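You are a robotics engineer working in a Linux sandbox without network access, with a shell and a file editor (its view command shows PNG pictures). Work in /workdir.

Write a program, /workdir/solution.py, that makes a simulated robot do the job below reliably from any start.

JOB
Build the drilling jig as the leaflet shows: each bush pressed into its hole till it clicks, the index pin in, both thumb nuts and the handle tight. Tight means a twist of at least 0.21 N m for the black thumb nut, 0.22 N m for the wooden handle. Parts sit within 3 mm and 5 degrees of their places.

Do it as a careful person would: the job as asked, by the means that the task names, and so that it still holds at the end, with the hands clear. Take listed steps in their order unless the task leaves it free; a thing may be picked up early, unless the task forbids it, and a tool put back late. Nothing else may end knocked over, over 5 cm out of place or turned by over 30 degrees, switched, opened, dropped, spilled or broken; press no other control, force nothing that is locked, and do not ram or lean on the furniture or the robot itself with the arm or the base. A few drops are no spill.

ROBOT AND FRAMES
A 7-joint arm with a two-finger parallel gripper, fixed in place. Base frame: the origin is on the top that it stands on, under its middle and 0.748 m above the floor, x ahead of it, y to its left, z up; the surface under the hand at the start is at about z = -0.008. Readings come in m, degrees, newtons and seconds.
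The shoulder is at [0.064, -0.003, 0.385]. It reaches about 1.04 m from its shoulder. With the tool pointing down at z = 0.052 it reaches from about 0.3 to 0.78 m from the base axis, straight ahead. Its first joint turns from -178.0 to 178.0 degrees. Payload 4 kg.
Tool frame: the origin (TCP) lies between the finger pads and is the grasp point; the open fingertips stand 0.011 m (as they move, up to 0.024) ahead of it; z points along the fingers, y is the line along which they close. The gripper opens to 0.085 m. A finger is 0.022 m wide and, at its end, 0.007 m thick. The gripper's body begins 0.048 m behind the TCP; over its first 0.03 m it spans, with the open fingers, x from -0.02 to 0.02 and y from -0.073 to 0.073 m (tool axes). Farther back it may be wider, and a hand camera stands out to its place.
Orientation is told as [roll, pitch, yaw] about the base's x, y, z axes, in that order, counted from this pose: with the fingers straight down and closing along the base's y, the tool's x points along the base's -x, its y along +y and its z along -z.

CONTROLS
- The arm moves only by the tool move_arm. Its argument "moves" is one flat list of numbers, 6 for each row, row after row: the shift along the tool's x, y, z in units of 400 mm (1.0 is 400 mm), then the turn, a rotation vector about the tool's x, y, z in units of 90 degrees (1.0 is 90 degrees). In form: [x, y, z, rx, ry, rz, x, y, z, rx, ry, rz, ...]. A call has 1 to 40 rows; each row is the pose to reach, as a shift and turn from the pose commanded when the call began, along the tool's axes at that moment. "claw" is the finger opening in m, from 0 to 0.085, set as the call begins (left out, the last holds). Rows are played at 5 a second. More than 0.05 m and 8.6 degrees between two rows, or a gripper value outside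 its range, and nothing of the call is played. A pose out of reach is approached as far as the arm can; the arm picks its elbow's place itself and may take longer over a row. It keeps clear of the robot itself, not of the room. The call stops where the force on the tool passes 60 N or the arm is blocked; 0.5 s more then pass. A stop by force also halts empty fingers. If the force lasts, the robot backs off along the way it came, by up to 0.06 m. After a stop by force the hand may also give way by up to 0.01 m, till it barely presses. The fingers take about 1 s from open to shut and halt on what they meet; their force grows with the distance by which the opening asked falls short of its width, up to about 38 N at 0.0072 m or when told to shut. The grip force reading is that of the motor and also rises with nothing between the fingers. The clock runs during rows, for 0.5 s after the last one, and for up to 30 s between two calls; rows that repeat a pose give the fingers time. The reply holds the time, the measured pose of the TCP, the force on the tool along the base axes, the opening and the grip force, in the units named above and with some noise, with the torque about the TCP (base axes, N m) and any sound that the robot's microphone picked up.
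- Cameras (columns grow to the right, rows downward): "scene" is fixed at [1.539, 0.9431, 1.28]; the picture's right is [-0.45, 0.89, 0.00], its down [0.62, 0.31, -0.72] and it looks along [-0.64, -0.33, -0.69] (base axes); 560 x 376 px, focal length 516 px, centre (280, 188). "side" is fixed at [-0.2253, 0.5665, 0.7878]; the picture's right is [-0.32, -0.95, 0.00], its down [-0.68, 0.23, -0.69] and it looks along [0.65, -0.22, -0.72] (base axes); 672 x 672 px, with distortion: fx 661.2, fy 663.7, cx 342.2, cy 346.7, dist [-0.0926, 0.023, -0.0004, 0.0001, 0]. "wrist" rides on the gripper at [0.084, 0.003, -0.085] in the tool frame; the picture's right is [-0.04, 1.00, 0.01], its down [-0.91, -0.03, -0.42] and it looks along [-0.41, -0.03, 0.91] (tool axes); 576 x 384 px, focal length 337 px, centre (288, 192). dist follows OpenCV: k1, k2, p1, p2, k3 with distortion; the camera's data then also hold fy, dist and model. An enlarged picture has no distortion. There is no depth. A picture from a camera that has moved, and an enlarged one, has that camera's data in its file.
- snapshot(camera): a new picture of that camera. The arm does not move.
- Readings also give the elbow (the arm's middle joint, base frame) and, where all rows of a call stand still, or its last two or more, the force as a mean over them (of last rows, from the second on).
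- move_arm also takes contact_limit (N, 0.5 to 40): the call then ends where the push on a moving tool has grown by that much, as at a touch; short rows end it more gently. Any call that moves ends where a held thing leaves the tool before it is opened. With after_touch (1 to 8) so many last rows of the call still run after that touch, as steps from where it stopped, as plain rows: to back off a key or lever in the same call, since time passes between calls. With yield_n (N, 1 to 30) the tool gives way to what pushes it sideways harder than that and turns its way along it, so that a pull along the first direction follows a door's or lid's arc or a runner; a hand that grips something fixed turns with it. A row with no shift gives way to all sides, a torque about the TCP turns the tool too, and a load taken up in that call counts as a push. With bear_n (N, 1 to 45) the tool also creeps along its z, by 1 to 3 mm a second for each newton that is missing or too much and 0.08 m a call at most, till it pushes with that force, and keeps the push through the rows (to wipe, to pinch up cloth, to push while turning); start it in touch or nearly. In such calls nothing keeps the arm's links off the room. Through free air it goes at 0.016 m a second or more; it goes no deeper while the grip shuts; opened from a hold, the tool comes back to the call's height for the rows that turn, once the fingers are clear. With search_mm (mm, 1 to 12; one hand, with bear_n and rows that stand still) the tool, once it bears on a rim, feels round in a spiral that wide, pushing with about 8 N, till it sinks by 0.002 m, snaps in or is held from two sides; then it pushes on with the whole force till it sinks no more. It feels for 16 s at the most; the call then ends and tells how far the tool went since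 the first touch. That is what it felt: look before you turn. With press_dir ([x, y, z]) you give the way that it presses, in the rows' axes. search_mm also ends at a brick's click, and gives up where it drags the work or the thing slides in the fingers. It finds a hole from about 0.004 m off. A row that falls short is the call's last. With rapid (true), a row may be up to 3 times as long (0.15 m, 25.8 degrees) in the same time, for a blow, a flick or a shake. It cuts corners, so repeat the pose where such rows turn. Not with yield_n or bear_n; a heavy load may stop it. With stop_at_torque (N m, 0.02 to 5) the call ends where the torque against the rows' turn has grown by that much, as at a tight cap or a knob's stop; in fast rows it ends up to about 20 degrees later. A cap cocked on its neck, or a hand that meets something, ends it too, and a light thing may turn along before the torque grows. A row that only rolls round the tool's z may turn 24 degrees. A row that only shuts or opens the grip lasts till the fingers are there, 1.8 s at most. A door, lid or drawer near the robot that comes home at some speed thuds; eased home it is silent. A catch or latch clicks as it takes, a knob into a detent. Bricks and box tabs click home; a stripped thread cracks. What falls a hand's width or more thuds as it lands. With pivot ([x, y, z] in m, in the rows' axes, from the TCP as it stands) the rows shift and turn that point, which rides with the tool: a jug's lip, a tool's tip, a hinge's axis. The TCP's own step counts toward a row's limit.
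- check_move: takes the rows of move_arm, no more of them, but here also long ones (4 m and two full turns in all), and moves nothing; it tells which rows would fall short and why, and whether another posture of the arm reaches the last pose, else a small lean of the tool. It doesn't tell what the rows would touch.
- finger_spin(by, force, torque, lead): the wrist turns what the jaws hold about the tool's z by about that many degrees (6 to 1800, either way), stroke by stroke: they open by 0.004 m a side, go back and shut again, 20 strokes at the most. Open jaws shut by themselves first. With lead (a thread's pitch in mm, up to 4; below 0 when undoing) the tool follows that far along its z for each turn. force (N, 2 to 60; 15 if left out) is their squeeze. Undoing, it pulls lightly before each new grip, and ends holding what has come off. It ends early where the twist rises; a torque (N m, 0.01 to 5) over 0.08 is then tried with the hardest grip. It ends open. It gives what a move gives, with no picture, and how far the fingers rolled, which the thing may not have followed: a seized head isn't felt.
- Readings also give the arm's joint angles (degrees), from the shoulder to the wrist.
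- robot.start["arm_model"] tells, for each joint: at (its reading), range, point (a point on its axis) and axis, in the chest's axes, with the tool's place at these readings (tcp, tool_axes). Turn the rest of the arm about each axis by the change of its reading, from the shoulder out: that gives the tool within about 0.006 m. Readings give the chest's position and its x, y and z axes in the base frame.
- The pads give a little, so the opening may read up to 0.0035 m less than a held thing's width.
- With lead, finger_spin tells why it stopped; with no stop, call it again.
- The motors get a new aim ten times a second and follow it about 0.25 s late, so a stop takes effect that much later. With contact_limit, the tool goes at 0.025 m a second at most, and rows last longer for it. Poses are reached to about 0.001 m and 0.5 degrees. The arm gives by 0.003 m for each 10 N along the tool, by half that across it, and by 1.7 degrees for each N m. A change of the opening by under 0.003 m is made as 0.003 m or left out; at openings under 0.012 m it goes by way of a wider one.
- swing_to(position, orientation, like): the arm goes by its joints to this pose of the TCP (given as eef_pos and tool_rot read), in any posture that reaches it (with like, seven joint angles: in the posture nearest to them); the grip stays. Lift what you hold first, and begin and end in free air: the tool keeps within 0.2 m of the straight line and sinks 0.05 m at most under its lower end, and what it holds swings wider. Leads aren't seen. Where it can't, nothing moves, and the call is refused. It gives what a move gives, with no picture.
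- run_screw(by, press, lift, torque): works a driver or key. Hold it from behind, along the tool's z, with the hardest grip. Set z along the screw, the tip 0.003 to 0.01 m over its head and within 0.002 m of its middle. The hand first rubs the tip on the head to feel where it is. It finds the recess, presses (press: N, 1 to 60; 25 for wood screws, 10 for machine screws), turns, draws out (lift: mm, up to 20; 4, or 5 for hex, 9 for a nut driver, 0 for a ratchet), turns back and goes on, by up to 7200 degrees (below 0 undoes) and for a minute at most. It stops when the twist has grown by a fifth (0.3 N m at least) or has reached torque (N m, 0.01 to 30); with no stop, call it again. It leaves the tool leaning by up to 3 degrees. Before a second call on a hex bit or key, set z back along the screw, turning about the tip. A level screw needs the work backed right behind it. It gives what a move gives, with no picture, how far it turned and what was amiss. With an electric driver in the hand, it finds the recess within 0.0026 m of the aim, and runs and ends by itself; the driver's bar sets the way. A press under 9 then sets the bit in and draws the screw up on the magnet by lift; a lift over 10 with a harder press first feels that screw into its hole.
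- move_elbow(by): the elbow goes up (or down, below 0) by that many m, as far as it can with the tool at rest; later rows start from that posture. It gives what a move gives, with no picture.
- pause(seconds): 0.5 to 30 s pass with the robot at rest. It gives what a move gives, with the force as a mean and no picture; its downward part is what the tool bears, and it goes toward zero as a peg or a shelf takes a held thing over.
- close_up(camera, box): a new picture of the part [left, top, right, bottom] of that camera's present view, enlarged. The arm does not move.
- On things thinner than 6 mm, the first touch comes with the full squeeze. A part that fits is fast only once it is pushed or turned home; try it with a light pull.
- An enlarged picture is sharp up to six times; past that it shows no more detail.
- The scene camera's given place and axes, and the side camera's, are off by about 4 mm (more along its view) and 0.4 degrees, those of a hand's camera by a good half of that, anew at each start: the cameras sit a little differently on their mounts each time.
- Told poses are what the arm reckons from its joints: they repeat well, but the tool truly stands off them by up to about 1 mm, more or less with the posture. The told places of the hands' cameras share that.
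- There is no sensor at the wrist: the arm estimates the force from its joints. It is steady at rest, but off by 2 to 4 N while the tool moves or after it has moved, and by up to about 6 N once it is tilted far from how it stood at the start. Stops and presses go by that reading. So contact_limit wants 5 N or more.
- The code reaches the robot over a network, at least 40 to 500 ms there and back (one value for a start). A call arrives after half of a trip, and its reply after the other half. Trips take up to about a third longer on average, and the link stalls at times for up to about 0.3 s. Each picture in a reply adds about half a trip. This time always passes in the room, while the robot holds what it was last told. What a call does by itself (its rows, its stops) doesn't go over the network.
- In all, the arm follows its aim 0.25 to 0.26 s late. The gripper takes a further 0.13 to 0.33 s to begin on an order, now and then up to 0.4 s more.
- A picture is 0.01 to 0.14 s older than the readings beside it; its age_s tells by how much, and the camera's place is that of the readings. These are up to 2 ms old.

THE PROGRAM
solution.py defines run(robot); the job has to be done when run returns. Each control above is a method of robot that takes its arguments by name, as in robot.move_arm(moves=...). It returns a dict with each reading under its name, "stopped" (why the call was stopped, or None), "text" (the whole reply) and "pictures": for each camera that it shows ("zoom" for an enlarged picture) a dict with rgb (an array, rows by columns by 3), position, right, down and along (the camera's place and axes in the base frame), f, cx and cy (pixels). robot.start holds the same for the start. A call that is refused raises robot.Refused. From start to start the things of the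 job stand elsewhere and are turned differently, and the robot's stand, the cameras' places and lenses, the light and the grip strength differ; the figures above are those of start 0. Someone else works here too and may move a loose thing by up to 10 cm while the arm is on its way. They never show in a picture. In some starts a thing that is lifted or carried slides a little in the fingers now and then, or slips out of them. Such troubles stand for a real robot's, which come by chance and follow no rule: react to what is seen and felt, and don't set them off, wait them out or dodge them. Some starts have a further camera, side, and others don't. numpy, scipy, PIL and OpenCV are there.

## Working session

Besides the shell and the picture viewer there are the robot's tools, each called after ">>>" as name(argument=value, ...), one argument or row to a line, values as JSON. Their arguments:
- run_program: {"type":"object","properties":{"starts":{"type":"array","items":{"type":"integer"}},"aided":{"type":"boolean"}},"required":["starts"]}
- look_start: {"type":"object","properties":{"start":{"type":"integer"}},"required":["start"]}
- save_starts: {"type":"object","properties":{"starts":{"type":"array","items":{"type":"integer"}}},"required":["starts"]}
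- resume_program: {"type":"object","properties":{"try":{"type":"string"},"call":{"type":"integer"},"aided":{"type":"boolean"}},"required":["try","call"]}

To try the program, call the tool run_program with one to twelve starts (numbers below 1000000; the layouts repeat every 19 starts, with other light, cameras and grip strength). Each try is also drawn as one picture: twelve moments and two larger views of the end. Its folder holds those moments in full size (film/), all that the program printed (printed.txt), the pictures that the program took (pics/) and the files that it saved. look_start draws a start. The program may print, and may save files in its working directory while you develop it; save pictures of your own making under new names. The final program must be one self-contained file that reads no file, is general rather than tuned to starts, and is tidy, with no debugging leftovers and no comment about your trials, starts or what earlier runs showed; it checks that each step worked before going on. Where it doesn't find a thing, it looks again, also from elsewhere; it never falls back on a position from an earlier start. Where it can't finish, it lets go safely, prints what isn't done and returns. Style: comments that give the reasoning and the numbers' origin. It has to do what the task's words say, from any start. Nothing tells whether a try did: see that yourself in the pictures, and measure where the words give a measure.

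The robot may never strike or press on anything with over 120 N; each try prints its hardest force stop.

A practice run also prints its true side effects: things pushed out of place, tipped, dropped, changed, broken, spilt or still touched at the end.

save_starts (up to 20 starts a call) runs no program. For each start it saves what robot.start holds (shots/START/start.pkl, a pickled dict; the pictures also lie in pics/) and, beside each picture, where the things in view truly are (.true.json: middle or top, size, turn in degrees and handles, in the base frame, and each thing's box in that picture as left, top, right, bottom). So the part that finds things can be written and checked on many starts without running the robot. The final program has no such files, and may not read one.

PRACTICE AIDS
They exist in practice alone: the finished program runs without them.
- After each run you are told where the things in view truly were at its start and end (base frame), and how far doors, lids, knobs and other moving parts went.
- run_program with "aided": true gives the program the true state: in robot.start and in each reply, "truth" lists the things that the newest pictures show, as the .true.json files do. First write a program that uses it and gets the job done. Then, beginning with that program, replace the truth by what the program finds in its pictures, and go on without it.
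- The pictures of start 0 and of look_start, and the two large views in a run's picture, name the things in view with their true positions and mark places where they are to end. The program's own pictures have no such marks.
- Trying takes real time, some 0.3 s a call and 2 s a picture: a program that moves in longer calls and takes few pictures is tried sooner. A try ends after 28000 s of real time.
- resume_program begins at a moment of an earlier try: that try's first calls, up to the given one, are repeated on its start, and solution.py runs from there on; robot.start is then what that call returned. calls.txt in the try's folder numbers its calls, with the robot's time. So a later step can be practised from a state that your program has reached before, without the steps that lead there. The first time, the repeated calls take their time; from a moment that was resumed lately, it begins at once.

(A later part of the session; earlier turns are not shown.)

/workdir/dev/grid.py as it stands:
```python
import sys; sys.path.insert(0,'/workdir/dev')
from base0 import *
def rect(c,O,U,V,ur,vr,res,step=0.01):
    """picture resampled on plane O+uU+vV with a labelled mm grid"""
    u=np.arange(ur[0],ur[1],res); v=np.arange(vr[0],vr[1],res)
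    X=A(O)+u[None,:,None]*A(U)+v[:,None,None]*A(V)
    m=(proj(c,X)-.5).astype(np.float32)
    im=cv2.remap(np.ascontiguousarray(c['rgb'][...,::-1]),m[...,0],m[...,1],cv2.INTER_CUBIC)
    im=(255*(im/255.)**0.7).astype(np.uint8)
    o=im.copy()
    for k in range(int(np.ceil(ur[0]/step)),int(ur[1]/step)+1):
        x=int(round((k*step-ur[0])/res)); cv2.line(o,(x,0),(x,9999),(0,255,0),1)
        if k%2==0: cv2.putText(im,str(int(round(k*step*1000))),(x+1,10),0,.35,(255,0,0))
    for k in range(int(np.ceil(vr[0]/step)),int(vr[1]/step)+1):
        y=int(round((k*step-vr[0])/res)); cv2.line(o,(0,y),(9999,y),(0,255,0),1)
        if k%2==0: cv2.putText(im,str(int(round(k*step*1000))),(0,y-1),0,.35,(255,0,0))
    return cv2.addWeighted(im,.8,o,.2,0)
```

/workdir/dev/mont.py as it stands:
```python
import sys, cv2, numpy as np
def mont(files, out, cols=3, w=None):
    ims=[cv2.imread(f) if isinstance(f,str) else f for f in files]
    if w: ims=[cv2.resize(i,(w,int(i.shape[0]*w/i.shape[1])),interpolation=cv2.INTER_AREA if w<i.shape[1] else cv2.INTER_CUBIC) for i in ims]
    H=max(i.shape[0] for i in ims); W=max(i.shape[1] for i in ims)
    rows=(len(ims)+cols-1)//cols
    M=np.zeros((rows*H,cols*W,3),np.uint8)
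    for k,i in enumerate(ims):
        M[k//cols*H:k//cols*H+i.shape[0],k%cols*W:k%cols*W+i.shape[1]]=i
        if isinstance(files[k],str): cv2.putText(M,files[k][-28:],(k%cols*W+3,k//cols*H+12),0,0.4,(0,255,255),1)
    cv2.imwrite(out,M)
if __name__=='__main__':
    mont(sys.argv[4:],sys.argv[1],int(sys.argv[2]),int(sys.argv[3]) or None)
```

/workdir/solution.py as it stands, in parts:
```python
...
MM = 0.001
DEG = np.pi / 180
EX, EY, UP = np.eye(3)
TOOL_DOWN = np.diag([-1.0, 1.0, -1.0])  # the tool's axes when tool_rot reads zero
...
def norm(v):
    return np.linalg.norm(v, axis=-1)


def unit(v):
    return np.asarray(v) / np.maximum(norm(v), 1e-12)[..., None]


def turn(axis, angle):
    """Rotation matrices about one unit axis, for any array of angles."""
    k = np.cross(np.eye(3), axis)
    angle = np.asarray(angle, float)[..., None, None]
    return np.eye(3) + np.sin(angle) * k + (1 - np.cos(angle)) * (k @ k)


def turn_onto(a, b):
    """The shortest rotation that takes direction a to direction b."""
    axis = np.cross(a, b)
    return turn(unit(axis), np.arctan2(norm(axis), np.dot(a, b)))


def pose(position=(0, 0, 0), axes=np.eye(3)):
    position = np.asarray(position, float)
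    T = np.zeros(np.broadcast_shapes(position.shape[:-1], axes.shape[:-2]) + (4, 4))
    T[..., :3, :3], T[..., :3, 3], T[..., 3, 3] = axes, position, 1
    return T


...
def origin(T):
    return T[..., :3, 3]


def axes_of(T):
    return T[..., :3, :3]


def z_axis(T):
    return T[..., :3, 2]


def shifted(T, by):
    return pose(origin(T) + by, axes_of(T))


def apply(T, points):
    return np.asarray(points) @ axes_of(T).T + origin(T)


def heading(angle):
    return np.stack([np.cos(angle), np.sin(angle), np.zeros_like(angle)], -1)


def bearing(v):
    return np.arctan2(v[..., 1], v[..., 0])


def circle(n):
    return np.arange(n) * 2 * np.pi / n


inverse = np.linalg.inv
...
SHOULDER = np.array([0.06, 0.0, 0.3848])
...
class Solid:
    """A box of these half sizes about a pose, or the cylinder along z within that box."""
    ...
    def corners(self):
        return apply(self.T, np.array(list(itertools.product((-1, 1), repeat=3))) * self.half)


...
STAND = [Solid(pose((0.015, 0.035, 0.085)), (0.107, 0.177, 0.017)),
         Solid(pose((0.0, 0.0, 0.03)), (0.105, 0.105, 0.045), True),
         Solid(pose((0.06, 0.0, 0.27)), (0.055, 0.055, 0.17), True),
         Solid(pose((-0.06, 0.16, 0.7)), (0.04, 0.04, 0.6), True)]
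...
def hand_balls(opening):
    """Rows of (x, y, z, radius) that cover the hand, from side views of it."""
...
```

View /workdir/view/a.png

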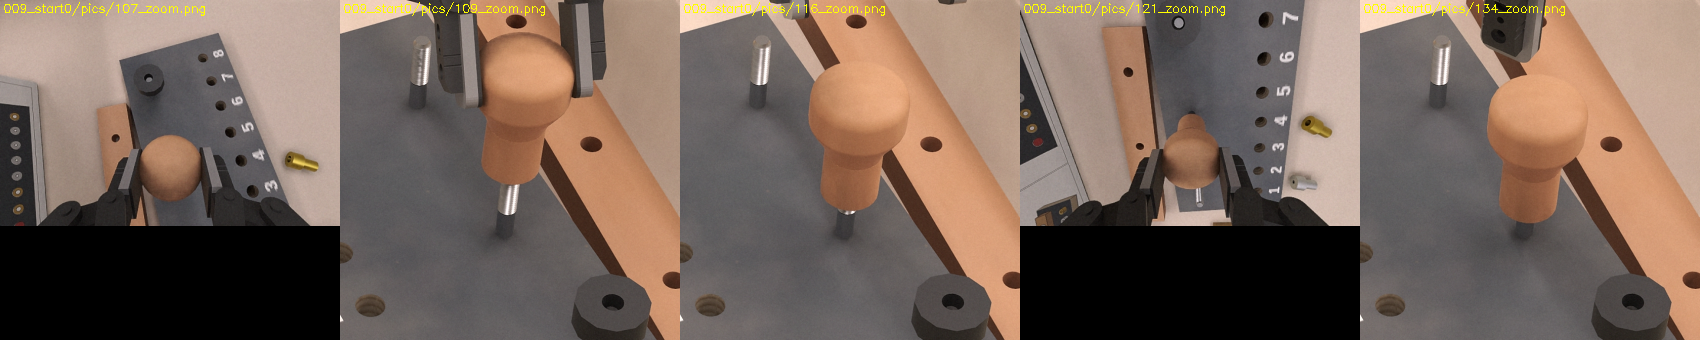

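```bash
cd /workdir
cat > src/30_shapes.py <<'E'
# ---------------------------------------------------------------------------
# What the things look like. Sizes are in mm here, measured in enlarged pictures. A shape's
# origin is the middle of its underside as it sits in the finished jig.
# ---------------------------------------------------------------------------


def block_of(x, y, low, high, at=(0, 0), is_round=False):
    return Solid(pose(np.array([*at, (low + high) / 2]) * MM),
                 (x / 2 * MM, y / 2 * MM, (high - low) / 2 * MM), is_round)


def ring_edges(centre, radius, spacing=1.5 * MM):
    angles = circle(max(8, int(2 * np.pi * radius / spacing)))
    return centre + heading(angles) * radius, heading(angles + np.pi / 2)


def line_edges(a, b, spacing=1.5 * MM):
    n = max(1, int(norm(b - a) / spacing))
    return a + (b - a) * ((np.arange(n) + 0.5) / n)[:, None], np.tile(unit(b - a), (n, 1))


def rectangle_edges(x0, x1, y0, y1, z, spacing):
    c = np.array([(x0, y0, z), (x1, y0, z), (x1, y1, z), (x0, y1, z)]) * MM
    return [line_edges(c[k - 1], c[k], spacing) for k in range(4)]


def joined(edges):
    return tuple(np.concatenate(part) for part in zip(*edges))


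class Turned:
    """A solid of revolution, given by its section (radius, height) from the bottom bore up."""

    def __init__(self, section, solids):
        self.section, self.solids = np.array(section) * MM, solids
        self.radius, self.height = self.section.max(0)

    def edges(self, eye):
        """Points and tangents of the rims and outlines seen from eye, all in its own frame."""
        start, end = self.section, np.roll(self.section, -1, 0)
        normals = unit((end - start)[:, ::-1] * [1, -1])
        levels = (normals * start).sum(1) - normals[:, 1] * eye[2]
        found = []
        for k, (radius, z) in enumerate(start):
            if radius > 0:
                points, tangents = ring_edges(UP * z, radius)
                outward = points[:, :2] @ eye[:2] / radius
                before, after = (normals[j, 0] * outward > levels[j] for j in (k - 1, k))
                sharp = normals[k - 1] @ normals[k] < 0.5
                shows = before | after if sharp else before ^ after
                found.append((points[shows], tangents[shows]))
            span = normals[k, 0] * norm(eye[:2])
            if abs(levels[k]) < abs(span) and k < len(start) - 1:
                for side in (-1, 1):
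                    out = heading(bearing(eye) + side * np.arccos(levels[k] / span))
                    found.append(line_edges(out * radius + UP * z,
                                            out * end[k, 0] + UP * end[k, 1]))
        points, tangents = joined(found)
        sight = points + unit(eye - points) * np.geomspace(0.4 * MM, self.height, 24)[:, None, None]
        shows = ~self.contains(sight).any(0)
        return points[shows], tangents[shows]

    def contains(self, points):
        r, z = norm(points[..., :2]), points[..., 2]
        outer = np.interp(z, self.section[1:-1, 1], self.section[1:-1, 0], left=0, right=0)
        return (r < outer - 0.1 * MM) & (r > self.section[-1, 0] + 0.1 * MM)


class Flat:
    """A thing known by the edges in one flat face; lines holds (y, z) of its long edges."""

    def __init__(self, edges, solids, lines):
        self.fixed, self.solids, self.lines = joined(edges), solids, np.array(lines)
        self.radius, self.height = solids[0].half[0], self.lines[:, 1].max()

    def edges(self, eye):
        return self.fixed


def board(length, width, height, holes=(), bore=0):
    edges = rectangle_edges(-length / 2, length / 2, -width / 2, width / 2, height, 4 * MM)
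    edges += [ring_edges(np.array([x, y, height]) * MM, bore / 2 * MM, 2 * MM) for x, y in holes]
    return Flat(edges, [block_of(length, width, 0, height)],
                [(side * width / 2 * MM, height * MM) for side in (-1, 1)])


def bush(bore):
    return Turned([(bore / 2, 0), (6, 0), (6, 16), (9, 16), (9, 28), (bore / 2, 28)],
                  [block_of(12, 12, 0, 16, is_round=True), block_of(18, 18, 16, 28, is_round=True)])


PLATE_TOP, STUD_TOP = 24 * MM, 62 * MM
HOLES = [(-112 + 32 * k, -35) for k in range(8)]
STUDS = [(-85, 35), (0, 35), (85, 35)]
STUD = Turned([(0, 0), (4, 0), (4, 37), (3.1, 37.9), (3.1, 38), (0, 38)],
              [block_of(8, 8, 0, 38, is_round=True)])

# The leaflet's page is 420 x 280 mm and leans back by 20 degrees on a foot and a strut. In
# the page's frame x runs to the right and y up from the middle of its lower edge.
PAGE = pose(UP * 2 * MM, turn(EX, 70 * DEG))
TOP_VIEW = (24, 176, 14, 84)  # the plate in its "from above" panel: left, right, bottom, top


def leaflet():
    edges = rectangle_edges(-210, 210, 0, 280, 0, 8 * MM) + rectangle_edges(*TOP_VIEW, 0, 4 * MM)
    page = block_of(424, 284, -7, 1, (0, 140))
    return Flat([(apply(PAGE, p), t @ axes_of(PAGE).T) for p, t in edges],
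                [Solid(PAGE @ page.T, page.half), block_of(424, 192, 0, 6, (0, 99)),
                 block_of(330, 60, 0, 200, (0, 108)), block_of(330, 150, 0, 100, (0, 117))],
                apply(PAGE, np.outer([0, 0.28], EY))[:, 1:])


@dataclass(eq=False)
class Kind:
    name: str
    shape: object
    count: int = 1
    colour: str = ""
    grip_at: float = 0.0  # height of the middle of the band that the pads take it by
    grip_width: float = 0.0
    grip_depth: float = 0.0  # how far the fingertips go past that middle
    lying: tuple = ()  # at rest on its side: its axis' tilt, and its origin's height
    max_lean: float = 0.0  # of the tool against the part's axis, when it is fitted


def part_kind(name, shape, count, colour, grip, lying, max_lean):
    return Kind(name, shape, count, colour, *np.array(grip) * MM,
                (lying[0] * DEG, lying[1] * MM), max_lean * DEG)


GOLD = part_kind("gold bush", bush(8), 3, "gold", (22, 18, 4), (90, 9), 60)
SILVER = part_kind("silver bush", bush(5), 4, "grey", (22, 18, 4), (90, 9), 60)
PIN = part_kind("index pin", Turned(
    [(0, 0), (6, 0), (6, 16), (9, 16), (9, 38.5), (7.5, 40), (0, 40)],
    [block_of(12, 12, 0, 16, is_round=True), block_of(18, 18, 16, 40, is_round=True)]),
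    1, "red", (29, 18, 8), (90, 9), 60)
SPACER = part_kind("spacer", Turned(
    [(4.5, 0), (13, 0), (13, 8), (4.5, 8)], [block_of(26, 26, 0, 8, is_round=True)]),
    2, "grey", (4, 26, 3), (90, 13), 35)
NUT = part_kind("thumb nut", Turned(
    [(4.2, 0), (9, 0), (9, 6), (14.8, 6), (14.8, 18), (4.2, 18)],
    [block_of(30, 30, 0, 18, is_round=True)]),
    2, "black", (12, 29.5, 6), (90, 14.5), 3)
HANDLE = part_kind("handle", Turned(
    [(4.2, 0), (12, 0), (12, 22), (14, 30), (20, 40), (20, 54), (16, 58.5), (9, 62), (0, 62)],
    [block_of(26, 26, 0, 30, is_round=True), block_of(40, 40, 30, 62, is_round=True)]),
    1, "wood", (47, 40, 9), (79, 11.8), 55)
FENCE = part_kind("fence", board(250, 36, 18, [(x, 0) for x, _ in STUDS], 9.2),
                  1, "wood", (9, 36, 6), (90, 18), 25)
PLATE = Kind("jig plate", board(280, 130, 24, HOLES, 12.2))
BLOCK = Kind("drilled block", board(164, 94, 22), colour="wood")
LEAFLET = Kind("leaflet", leaflet())
TURNED_KINDS = (GOLD, SILVER, PIN, SPACER, NUT, HANDLE)
FLAT_KINDS = (LEAFLET, PLATE, FENCE, BLOCK)


def placed(solids, T):
    return [Solid(T @ s.T, s.half, s.is_round) for s in solids]


def middle(kind, T):
    return origin(T) + z_axis(T) * kind.shape.height / 2


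def at_rest(kind, tilt, yaw, spot):
    """The pose of a part at rest with its middle over spot: upright, lying or upside down."""
    rests = [(0.0, 0.0), kind.lying, (np.pi, kind.shape.height)]
    tilt, height = min(rests, key=lambda rest: abs(rest[0] - tilt))
    R = turn(UP, yaw) @ turn(EY, tilt)
    return pose(spot + UP * height - R[..., 2] * [1, 1, 0] * kind.shape.height / 2, R)


def tilt_of(T):
    return np.arccos(np.clip(T[..., 2, 2], -1, 1))


E
cat > src/40_vision.py <<'E'
# ---------------------------------------------------------------------------
# Seeing. Things are found and measured by their edges, which hold in any light; colour
# only tells apart the kinds of one shape.
# ---------------------------------------------------------------------------

DIRECTIONS = 12  # edges are sorted into so many directions


def sample(image, uv):
    """The image at pixel positions uv, interpolated."""
    flat = uv.reshape(len(uv), -1, 2).astype(np.float32)
    values = cv2.remap(image, flat, None, cv2.INTER_LINEAR, borderMode=cv2.BORDER_REPLICATE)
    return values.reshape(uv.shape[:-1] + image.shape[2:])


def behind(solids, points, eye):
    """Which points the solids hide from eye. Cylinders count as their boxes."""
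    hidden = np.zeros(points.shape[:-1], bool)
    for solid in solids:
        local = inverse(solid.T)
        start = apply(local, points)
        ray = apply(local, eye) - start + 1e-12
        a, b = (-np.array(solid.half) - start) / ray, (solid.half - start) / ray
        enters, leaves = np.minimum(a, b).max(-1), np.maximum(a, b).min(-1)
        hidden |= (enters < leaves) & (leaves > 0.004) & (enters < 1)
    return hidden


class Picture:
    """A picture without distortion. T is the camera's pose (right, down, along)."""

    def __init__(self, rgb, T, f, centre):
        self.rgb, self.T, self.f, self.centre = rgb.astype(np.float32), T, f, np.array(centre)
        self.size = np.array(rgb.shape[1::-1])
        self.covered = np.zeros(rgb.shape[:2], np.uint8)  # where the hand is in the way
        self._maps = None
        fine = self.rgb - cv2.GaussianBlur(self.rgb, (0, 0), 1.5)
        self.grain = max(0.5, float(np.median(norm(fine))))

    @property
    def eye(self):
        return origin(self.T)

    def depth(self, points):
        return np.maximum((points - self.eye) @ z_axis(self.T), 1e-3)

    def pixel_size(self, point):
        return self.depth(point) / self.f

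    def project(self, points):
        across = (points - self.eye) @ self.T[:3, :2]
        return self.centre + self.f * across / self.depth(points)[..., None]

    def on_level(self, uv, z):
        ray = (uv - self.centre) / self.f @ self.T[:3, :2].T + z_axis(self.T)
        return self.eye + ray * ((z - self.eye[2]) / np.minimum(ray[..., 2], -1e-3))[..., None]

    def pixels(self, uv):
        """Row and column indices for uv, and which of them are in plain view."""
        whole = np.rint(uv).astype(int)
        inside = whole.clip(2, self.size - 3)
        index = inside[..., 1], inside[..., 0]
        return index, (inside == whole).all(-1) & (self.covered[index] == 0)

    def shows(self, points):
        return self.pixels(self.project(points))[1]

    def cover_balls(self, centres, radii):
        ahead = self.depth(centres) > radii + 0.01
        for centre, radius in zip(centres[ahead], radii[ahead]):
            rim = heading(circle(12)) @ turn_onto(UP, unit(self.eye - centre)).T
            self.fill(self.covered, centre + rim * radius * 1.1)

    def fill(self, mask, points):
        """Marks in mask what the hull of the points covers."""
        a, b = np.triu_indices(len(points))
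        points = np.linspace(points[a], points[b], 8).reshape(-1, 3)
        points = points[self.depth(points) > 0.02]
        if len(points):
            hull = cv2.convexHull(np.rint(self.project(points)).astype(np.int32))
            cv2.fillConvexPoly(mask, hull, 1)

    def reduced(self, point, pixel_size):
        """This picture with pixels of about that size at the point."""
        k = max(1, int(round(pixel_size / self.pixel_size(point))))
        w, h = self.size // k

        def shrink(image):
            return cv2.resize(image[:h * k, :w * k], (w, h), interpolation=cv2.INTER_AREA)

        small = Picture(shrink(self.rgb), self.T, self.f / k, (self.centre + 0.5) / k - 0.5)
        small.covered = shrink(self.covered)
        return small

    def normals(self, points, tangents):
        along = unit(self.project(points + tangents * 0.1 * MM) - self.project(points))
        return along[..., ::-1] * [1, -1]

    def edge_maps(self):
        """For each direction a map that is near 1 on and beside the edges that run so."""
        if self._maps is None:
            smooth = cv2.GaussianBlur(self.rgb, (0, 0), 0.8)
            gx, gy = (cv2.Sobel(smooth, cv2.CV_32F, *d, scale=1 / 8) for d in ((1, 0), (0, 1)))
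            c, s = (gx * gx - gy * gy).sum(-1), 2 * (gx * gy).sum(-1)
            slope, angle = np.sqrt(np.hypot(c, s)), np.arctan2(s, c) / 2
            grid = np.stack(np.meshgrid(*map(np.arange, self.size)), -1)
            across = heading(angle)[..., :2]
            crest = slope >= np.maximum(sample(slope, grid + across), sample(slope, grid - across))
            floor = 0.6 + 0.55 * self.grain
            strength = crest * slope ** 4 / (slope ** 4 + floor ** 4)
            self._maps = np.stack([
                np.minimum(1, 3.8 * cv2.GaussianBlur(
                    strength * np.maximum(0, np.cos(2 * angle - a)) ** 4, (0, 0), 1.5))
                for a in circle(DIRECTIONS)])
        return self._maps

    def edge_support(self, points, tangents, shifts=0):
        """How well an edge shows at each point (0 to 1), and which points are in view."""
        index, seen = self.pixels(self.project(points) + shifts)
        direction = np.rint(bearing(self.normals(points, tangents)) / np.pi * DIRECTIONS)
        return self.edge_maps()[(direction.astype(int) % DIRECTIONS, *index)] * seen, seen

    def nearest_edges(self, points, tangents, reach):
        """The edge next to each point, sought across it: its place, normal and weight."""
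        uv, normals = self.project(points), self.normals(points, tangents)
        reach = max(2.0, reach / self.pixel_size(points.mean(0)))
        steps = np.arange(-np.ceil(reach) - 3, np.ceil(reach) + 3.1, 0.5)
        grid = (uv[:, None, None] + normals[:, None, None] * steps[:, None, None]
                + (normals[:, ::-1] * [1, -1])[:, None, None] * np.arange(-1.5, 2)[:, None])
        slope = 2 * norm(ndimage.gaussian_filter1d(sample(self.rgb, grid).mean(2), 1.8, 1, order=1))
        crest = (slope >= np.roll(slope, 1, 1)) & (slope > np.roll(slope, -1, 1))
        clarity = slope ** 4 / (slope ** 4 + (0.4 + 0.5 * self.grain) ** 4)
        merit = (crest * clarity * slope ** 0.3 * np.exp(-(steps / reach) ** 2)
                 * (np.abs(steps) <= reach))
        rows, best = np.arange(len(uv)), merit.argmax(1).clip(1, len(steps) - 2)
        a, b, c = (slope[rows, best + k] for k in (-1, 0, 1))
        offset = steps[best] + 0.25 * ((c - a) / np.maximum(2 * b - a - c, 1e-6)).clip(-1, 1)
        weight = clarity[rows, best] * (merit[rows, best] > 0)
        return uv + normals * offset[:, None], normals, weight


def seen_edges(picture, shape, T, screens):
    """The shape's edges, in its own frame, that the picture should show with it at T."""
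    points, tangents = shape.edges(apply(inverse(T), picture.eye))
    there = apply(T, points)
    shows = picture.shows(there) & ~behind(screens, there, picture.eye)
    return points[shows], tangents[shows]


def fit(views, spreads, reaches, screens=()):
    """Finds the numbers x that lay shapes on their edges.

    views holds (picture, shape, place), where place(x) is the shape's pose; spreads are the
    expected sizes of x. Each round seeks the edges within the next of reaches. Returns x and
    the share of the edges in view that were found where they belong.
    """
    spreads = np.array(spreads)
    x, share = np.zeros(len(spreads)), 0.0
    for reach in reaches:
        pairs = []
        for picture, shape, place in views:
            T = place(x)
            points, tangents = seen_edges(picture, shape, T, screens)
            if len(points) >= 8:
                there = apply(T, points)
                found = picture.nearest_edges(there, tangents @ axes_of(T).T, reach)
                slack = max(0.5, reach / 4 / picture.pixel_size(there.mean(0)))
                pairs.append((picture, place, points, slack, *found))
        if not pairs:
            return x, 0.0

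        def misses(x):
            return np.concatenate([
                ((picture.project(apply(place(x), points)) - uv) * normals).sum(1) / slack
                for picture, place, points, slack, uv, normals, _ in pairs])

        clarity = np.concatenate([pair[-1] for pair in pairs])
        for _ in range(5):
            miss = misses(x)
            slopes = np.stack([misses(x + step) - miss for step in np.diag(spreads) / 100], 1) * 100
            weighted = slopes.T * clarity / (1 + miss ** 2) / 4
            x = x - spreads * np.linalg.solve(weighted @ slopes + np.eye(len(x)),
                                              weighted @ miss + x / spreads)
        share = float(np.mean(clarity * (np.abs(misses(x)) < 2)))
    return x, share


def slid(T, x, about):
    """T shifted by x[:3] and turned by x[3] about the vertical through a point."""
    return pose(about + x[:3], turn(UP, x[3])) @ pose(-about) @ T


def refine(pictures, shape, T, reach, screens=(), rise=0.3 * MM):
    """The pose near T at which a thing at rest fits the pictures, and how well it fits."""
    def place(x):
        return slid(T, x, apply(T, UP * shape.height / 2))

    x, share = fit([(picture, shape, place) for picture in pictures],
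                   [reach, reach, rise, reach / shape.radius],
                   np.geomspace(reach, min(reach, 0.8 * MM), 4), screens)
    return place(x), share


def colours_of(picture, kind, T):
    """The colour names that suit the thing at T. Ratios of channels outlast the lighting."""
    if isinstance(kind.shape, Turned):
        centre = apply(T, UP * kind.grip_at)
        across = turn_onto(UP, unit(picture.eye - centre))
        points = centre + heading(circle(24)) @ across.T * kind.grip_width * 0.3
    else:
        points = apply(T, np.linspace(-EX, EX, 40) * kind.shape.radius + UP * kind.shape.height)
    points = points[picture.shows(points)]
    if not len(points):
        return set()
    r, g, b = np.median(sample(picture.rgb, picture.project(points)), 0) + 1
    tests = {"red": g / r < 0.55, "gold": g / r > 0.62 and b / g < 0.58,
             "wood": 0.5 < g / r < 0.95 and 0.45 < b / g < 0.88 and b / r < 0.72,
             "grey": b / r > 0.62 and g > 45,
             "black": b / r > 0.62 and g < 0.8 * np.percentile(picture.rgb[::4, ::4, 1], 90)}
    return {name for name, holds in tests.items() if holds} | {""}


def straight_edges(picture):
    """The longest straight edges in the picture, as pairs of pixel positions."""
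    detector = cv2.createLineSegmentDetector(quant=1.0)
    found = [detector.detect(picture.rgb[..., k].astype(np.uint8))[0] for k in (0, 2)]
    ends = np.concatenate([np.zeros((0, 2, 2))]
                          + [f.reshape(-1, 2, 2) for f in found if f is not None])
    ends = ends[picture.pixels(ends.mean(1))[1]]
    return ends[np.argsort(-norm(ends[:, 0] - ends[:, 1]))[:70]]


def find_flat(picture, kind, level, lines, screens):
    """Seeks a flat thing: each straight edge is tried as one of its long sides.

    Returns its pose, the share of its edges that show, and the share that is in view.
    """
    points, tangents = (a[::2] for a in kind.shape.fixed)
    guesses = []
    for (y, z), ends in itertools.product(kind.shape.lines, [*lines, *lines[:, ::-1]]):
        a, b = picture.on_level(ends, level + z)
        play = kind.shape.radius - norm(b - a) / 2
        if not -10 * MM < play < 0.8 * kind.shape.radius or norm(a - SHOULDER) > 1.3:
            continue
        R = turn(UP, bearing(b - a))
        slides = np.arange(-abs(play) - 4 * MM, abs(play) + 4 * MM, 4 * MM)
        spots = (a + b) / 2 - R @ [0, y, z] + slides[:, None] * R[:, 0]
        support, seen = picture.edge_support(points @ R.T + spots[:, None], tangents @ R.T)
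        evidence = (support - 0.3 * seen).sum(1)
        guesses.append((evidence.max(), pose(spots[evidence.argmax()], R)))
    results = [(None, 0.0, 0.0)]
    for _, T in sorted(guesses, key=lambda guess: -guess[0])[:6]:
        T, share = refine([picture], kind.shape, T, 6 * MM, screens, rise=4 * MM)
        in_view = len(seen_edges(picture, kind.shape, T, screens)[0]) / len(kind.shape.fixed[0])
        if not kind.colour or kind.colour in colours_of(picture, kind, T):
            results.append((T, share, in_view))
    return max(results, key=lambda result: (result[1] - 0.4) * result[2])


def find_spots(picture, level, known):
    """Places where something small stands out from its ground, the plainest first.

    A wide median filter keeps long edges and soft shadows but wipes out small things.
    """
    small = picture.reduced(picture.on_level(picture.size / 2, level), 1.4 * MM)
    pixel = small.pixel_size(small.on_level(small.size / 2, level))
    ground = cv2.medianBlur(small.rgb.astype(np.uint8), int(0.04 / pixel) * 2 + 1)
    taken = small.covered.copy()
    for solid in known:
        small.fill(taken, Solid(solid.T, np.array(solid.half) + 3 * MM).corners())
    contrast = np.minimum(norm(cv2.GaussianBlur(small.rgb, (0, 0), 0.8) - ground), 60)
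    edges = small.edge_maps().max(0)
    salience = np.sqrt(cv2.GaussianBlur(contrast * (1 - taken), (0, 0), 6 * MM / pixel)
                       * cv2.GaussianBlur(edges * (1 - taken), (0, 0), 9 * MM / pixel))
    peaks = (salience == ndimage.maximum_filter(salience, int(0.03 / pixel))) & (salience > 1.2)
    rows, columns = np.nonzero(peaks & (taken == 0))
    order = np.argsort(-salience[rows, columns])
    return small.on_level(np.stack([columns, rows], -1)[order], level + 9 * MM) - UP * 9 * MM


def identify(picture, spot, kinds, screens):
    """Which turned part rests near spot, and how: (kind, pose, share of its edges found)."""
    small = picture.reduced(spot, 0.55 * MM)
    guesses = []
    for kind in kinds:
        span = (9 * MM + kind.shape.height / 4) / small.pixel_size(spot)
        steps = np.arange(-span, span, 1.5)
        shifts = np.stack(np.meshgrid(steps, steps), -1).reshape(-1, 1, 2)
        rests = [(0, 0), (np.pi, 0)][:1 if kind is SPACER else 2]
        rests += [(np.pi / 2, yaw) for yaw in circle(60 if kind is HANDLE else 36)]
        for tilt, yaw in rests:
            T = at_rest(kind, tilt, yaw, spot)
            points, tangents = kind.shape.edges(apply(inverse(T), small.eye))
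            support, seen = small.edge_support(apply(T, points), tangents @ axes_of(T).T, shifts)
            evidence = (support - 0.4 * seen).sum(1)
            centre = middle(kind, T)
            moved = small.on_level(small.project(centre) + shifts[evidence.argmax(), 0], centre[2])
            guesses.append((evidence.max(), kind, shifted(T, moved - centre)))
    guesses.sort(key=lambda guess: -guess[0])
    suiting = (g for g in guesses[:80] if g[1].colour in colours_of(small, *g[1:]))
    sharp = picture.reduced(spot, 0.22 * MM)
    best, most = (None, None, 0.0), 0.0
    for _, kind, T in itertools.islice(suiting, 6):
        T, share = refine([sharp], kind.shape, T, 1.6 * MM, screens)
        evidence = (share - 0.35) * len(seen_edges(sharp, kind.shape, T, screens)[0])
        if evidence > most:
            best, most = (kind, T, share), evidence
    return best


E
cat > dev/build.sh <<'E'
#!/bin/bash
cd /workdir; cat src/*.py "$@" > solution.py
E
chmod +x dev/build.sh
cat > dev/lib.py <<'E'
import glob,sys,pickle,time,json
sys.path.insert(0,'/workdir/dev')
open('/tmp/sol.py','w').write(''.join(open(f).read() for f in sorted(glob.glob('/workdir/src/*.py'))))
sys.path.insert(0,'/tmp')
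import sol
from sol import *
from mont import mont
np.set_printoptions(suppress=True,linewidth=200,precision=3)
def pic(d): return Picture(d['rgb'],pose(d['position'],Rotation.from_matrix(np.c_[d['right'],d['down'],d['along']]).as_matrix()),d['f'],(d['cx']-.5,d['cy']-.5))
def draw(p,items,im=None,text=None,k=1):
    if im is None:
        im=p.rgb[...,::-1].astype(np.uint8).copy(); im[p.covered>0]=im[p.covered>0]//2+[60,0,0]
        if k!=1: im=cv2.resize(im,None,fx=k,fy=k,interpolation=cv2.INTER_AREA if k<1 else cv2.INTER_CUBIC)
    for shape,T in items:
        if T is None: continue
        for u in (p.project(apply(T,seen_edges(p,shape,T,())[0]))+.5)*k-.5: cv2.circle(im,tuple(int(x) for x in np.rint(u*16)),12,(0,255,0),-1,cv2.LINE_AA,4)
    if text: cv2.putText(im,text,(3,14),0,.45,(255,0,0),1,cv2.LINE_AA)
    return im
E
python3 - <<'E'
import sys; sys.path.insert(0,'/workdir/dev')
from lib import *
import grid
L=pickle.load(open('runs/005_start1/log.pkl','rb'))
st=pickle.load(open('shots/1/start.pkl','rb'))
T0=pose(st['eef_pos'],Rotation.from_euler('xyz',st['tool_rot'],degrees=True).as_matrix()@TOOL_DOWN); M=inverse(T0)@pic(st['pictures']['wrist']).T
ims=[]
for i in (9,12,16,22):
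    p=pic(L[i][2]); b=hand_balls(.085); p.cover_balls(apply(p.T@inverse(M),b[:,:3]),b[:,3]+.004)
    t0=time.time(); lines=straight_edges(p); it=[]
    for k in FLAT_KINDS:
        T,s,v=find_flat(p,k,-.005,lines,()); print(i,k.name,None if T is None else origin(T),round(s,2),round(v,2),round(time.time()-t0,1))
        if s>.6: it.append((k.shape,T))
        if i==9 and k is LEAFLET: P=T@PAGE; page=grid.rect(L[i][2],origin(P),P[:3,0],-P[:3,1],(-.22,.22),(-.29,.01),.00076)
    im=draw(p,it)
    for s in find_spots(p,-.005,STAND+[x for sh,T in it for x in placed(sh.solids,T)]): cv2.circle(im,tuple(int(x) for x in p.project(s)),12,(0,0,255))
    ims.append(im)
ims.append(page); mont(ims,'view/a.png',3)
ims=[]
L4=pickle.load(open('runs/004_start1/log.pkl','rb'))
for d in [L[i][2] for i in (23,25,26,27)]+[L4[i][2] for i in (7,10,11,13,14,16,18,20)]:
    p=pic(d); spot=p.on_level(p.size/2,.003)-UP*.009; t0=time.time()
    k,T,s=identify(p,spot,TURNED_KINDS,()); print(k and k.name,s,time.time()-t0)
    im=draw(p,[(k.shape,T)] if k else []); h,w=im.shape[:2]; r=192 if h<400 else 210; ims.append(cv2.resize(im[h//2-r:h//2+r,w//2-r:w//2+r],(300,300),interpolation=cv2.INTER_AREA))
mont(ims,'view/b.png',6)
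E
```

```text
9 leaflet [ 0.328  0.208 -0.003] 0.62 0.82 0.5
9 jig plate [ 0.118  0.259 -0.005] 0.55 1.0 0.9
9 fence None 0.0 0.0 1.1
9 drilled block [ 0.371  0.317 -0.009] 0.92 0.83 1.2
12 leaflet [-0.028  0.098 -0.005] 0.86 0.66 0.5
12 jig plate [ 0.585  0.188 -0.005] 0.98 0.56 0.9
12 fence [ 0.524  0.287 -0.003] 0.99 0.84 1.2
12 drilled block None 0.0 0.0 1.3
16 leaflet [ 0.34   0.229 -0.009] 0.75 0.62 0.4
16 jig plate [ 0.585  0.188 -0.005] 0.98 0.87 0.8
16 fence [ 0.524  0.286 -0.007] 1.0 1.0 1.0
16 drilled block None 0.0 0.0 1.2
22 leaflet [ 0.35   0.224 -0.004] 0.82 0.84 0.4
22 jig plate [ 0.584  0.186 -0.004] 0.94 0.61 0.9
22 fence [ 0.524  0.284 -0.005] 1.0 1.0 1.2
22 drilled block [ 0.513 -0.054 -0.005] 1.0 1.0 1.3
handle 0.954100489616394 3.352520704269409
spacer 0.8074224591255188 3.5865700244903564
thumb nut 0.9576190114021301 3.6118581295013428
spacer 0.9999998211860657 3.963209867477417
index pin 0.7309629321098328 4.854502201080322
spacer 0.9665238261222839 3.6510775089263916
gold bush 0.9766638278961182 4.025700092315674
silver bush 0.9582263827323914 4.109446287155151
silver bush 0.9763641357421875 2.9940319061279297
silver bush 0.9673776030540466 3.9141509532928467
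thumb nut 0.9550221562385559 3.358459711074829
handle 0.8800744414329529 3.621396780014038
```

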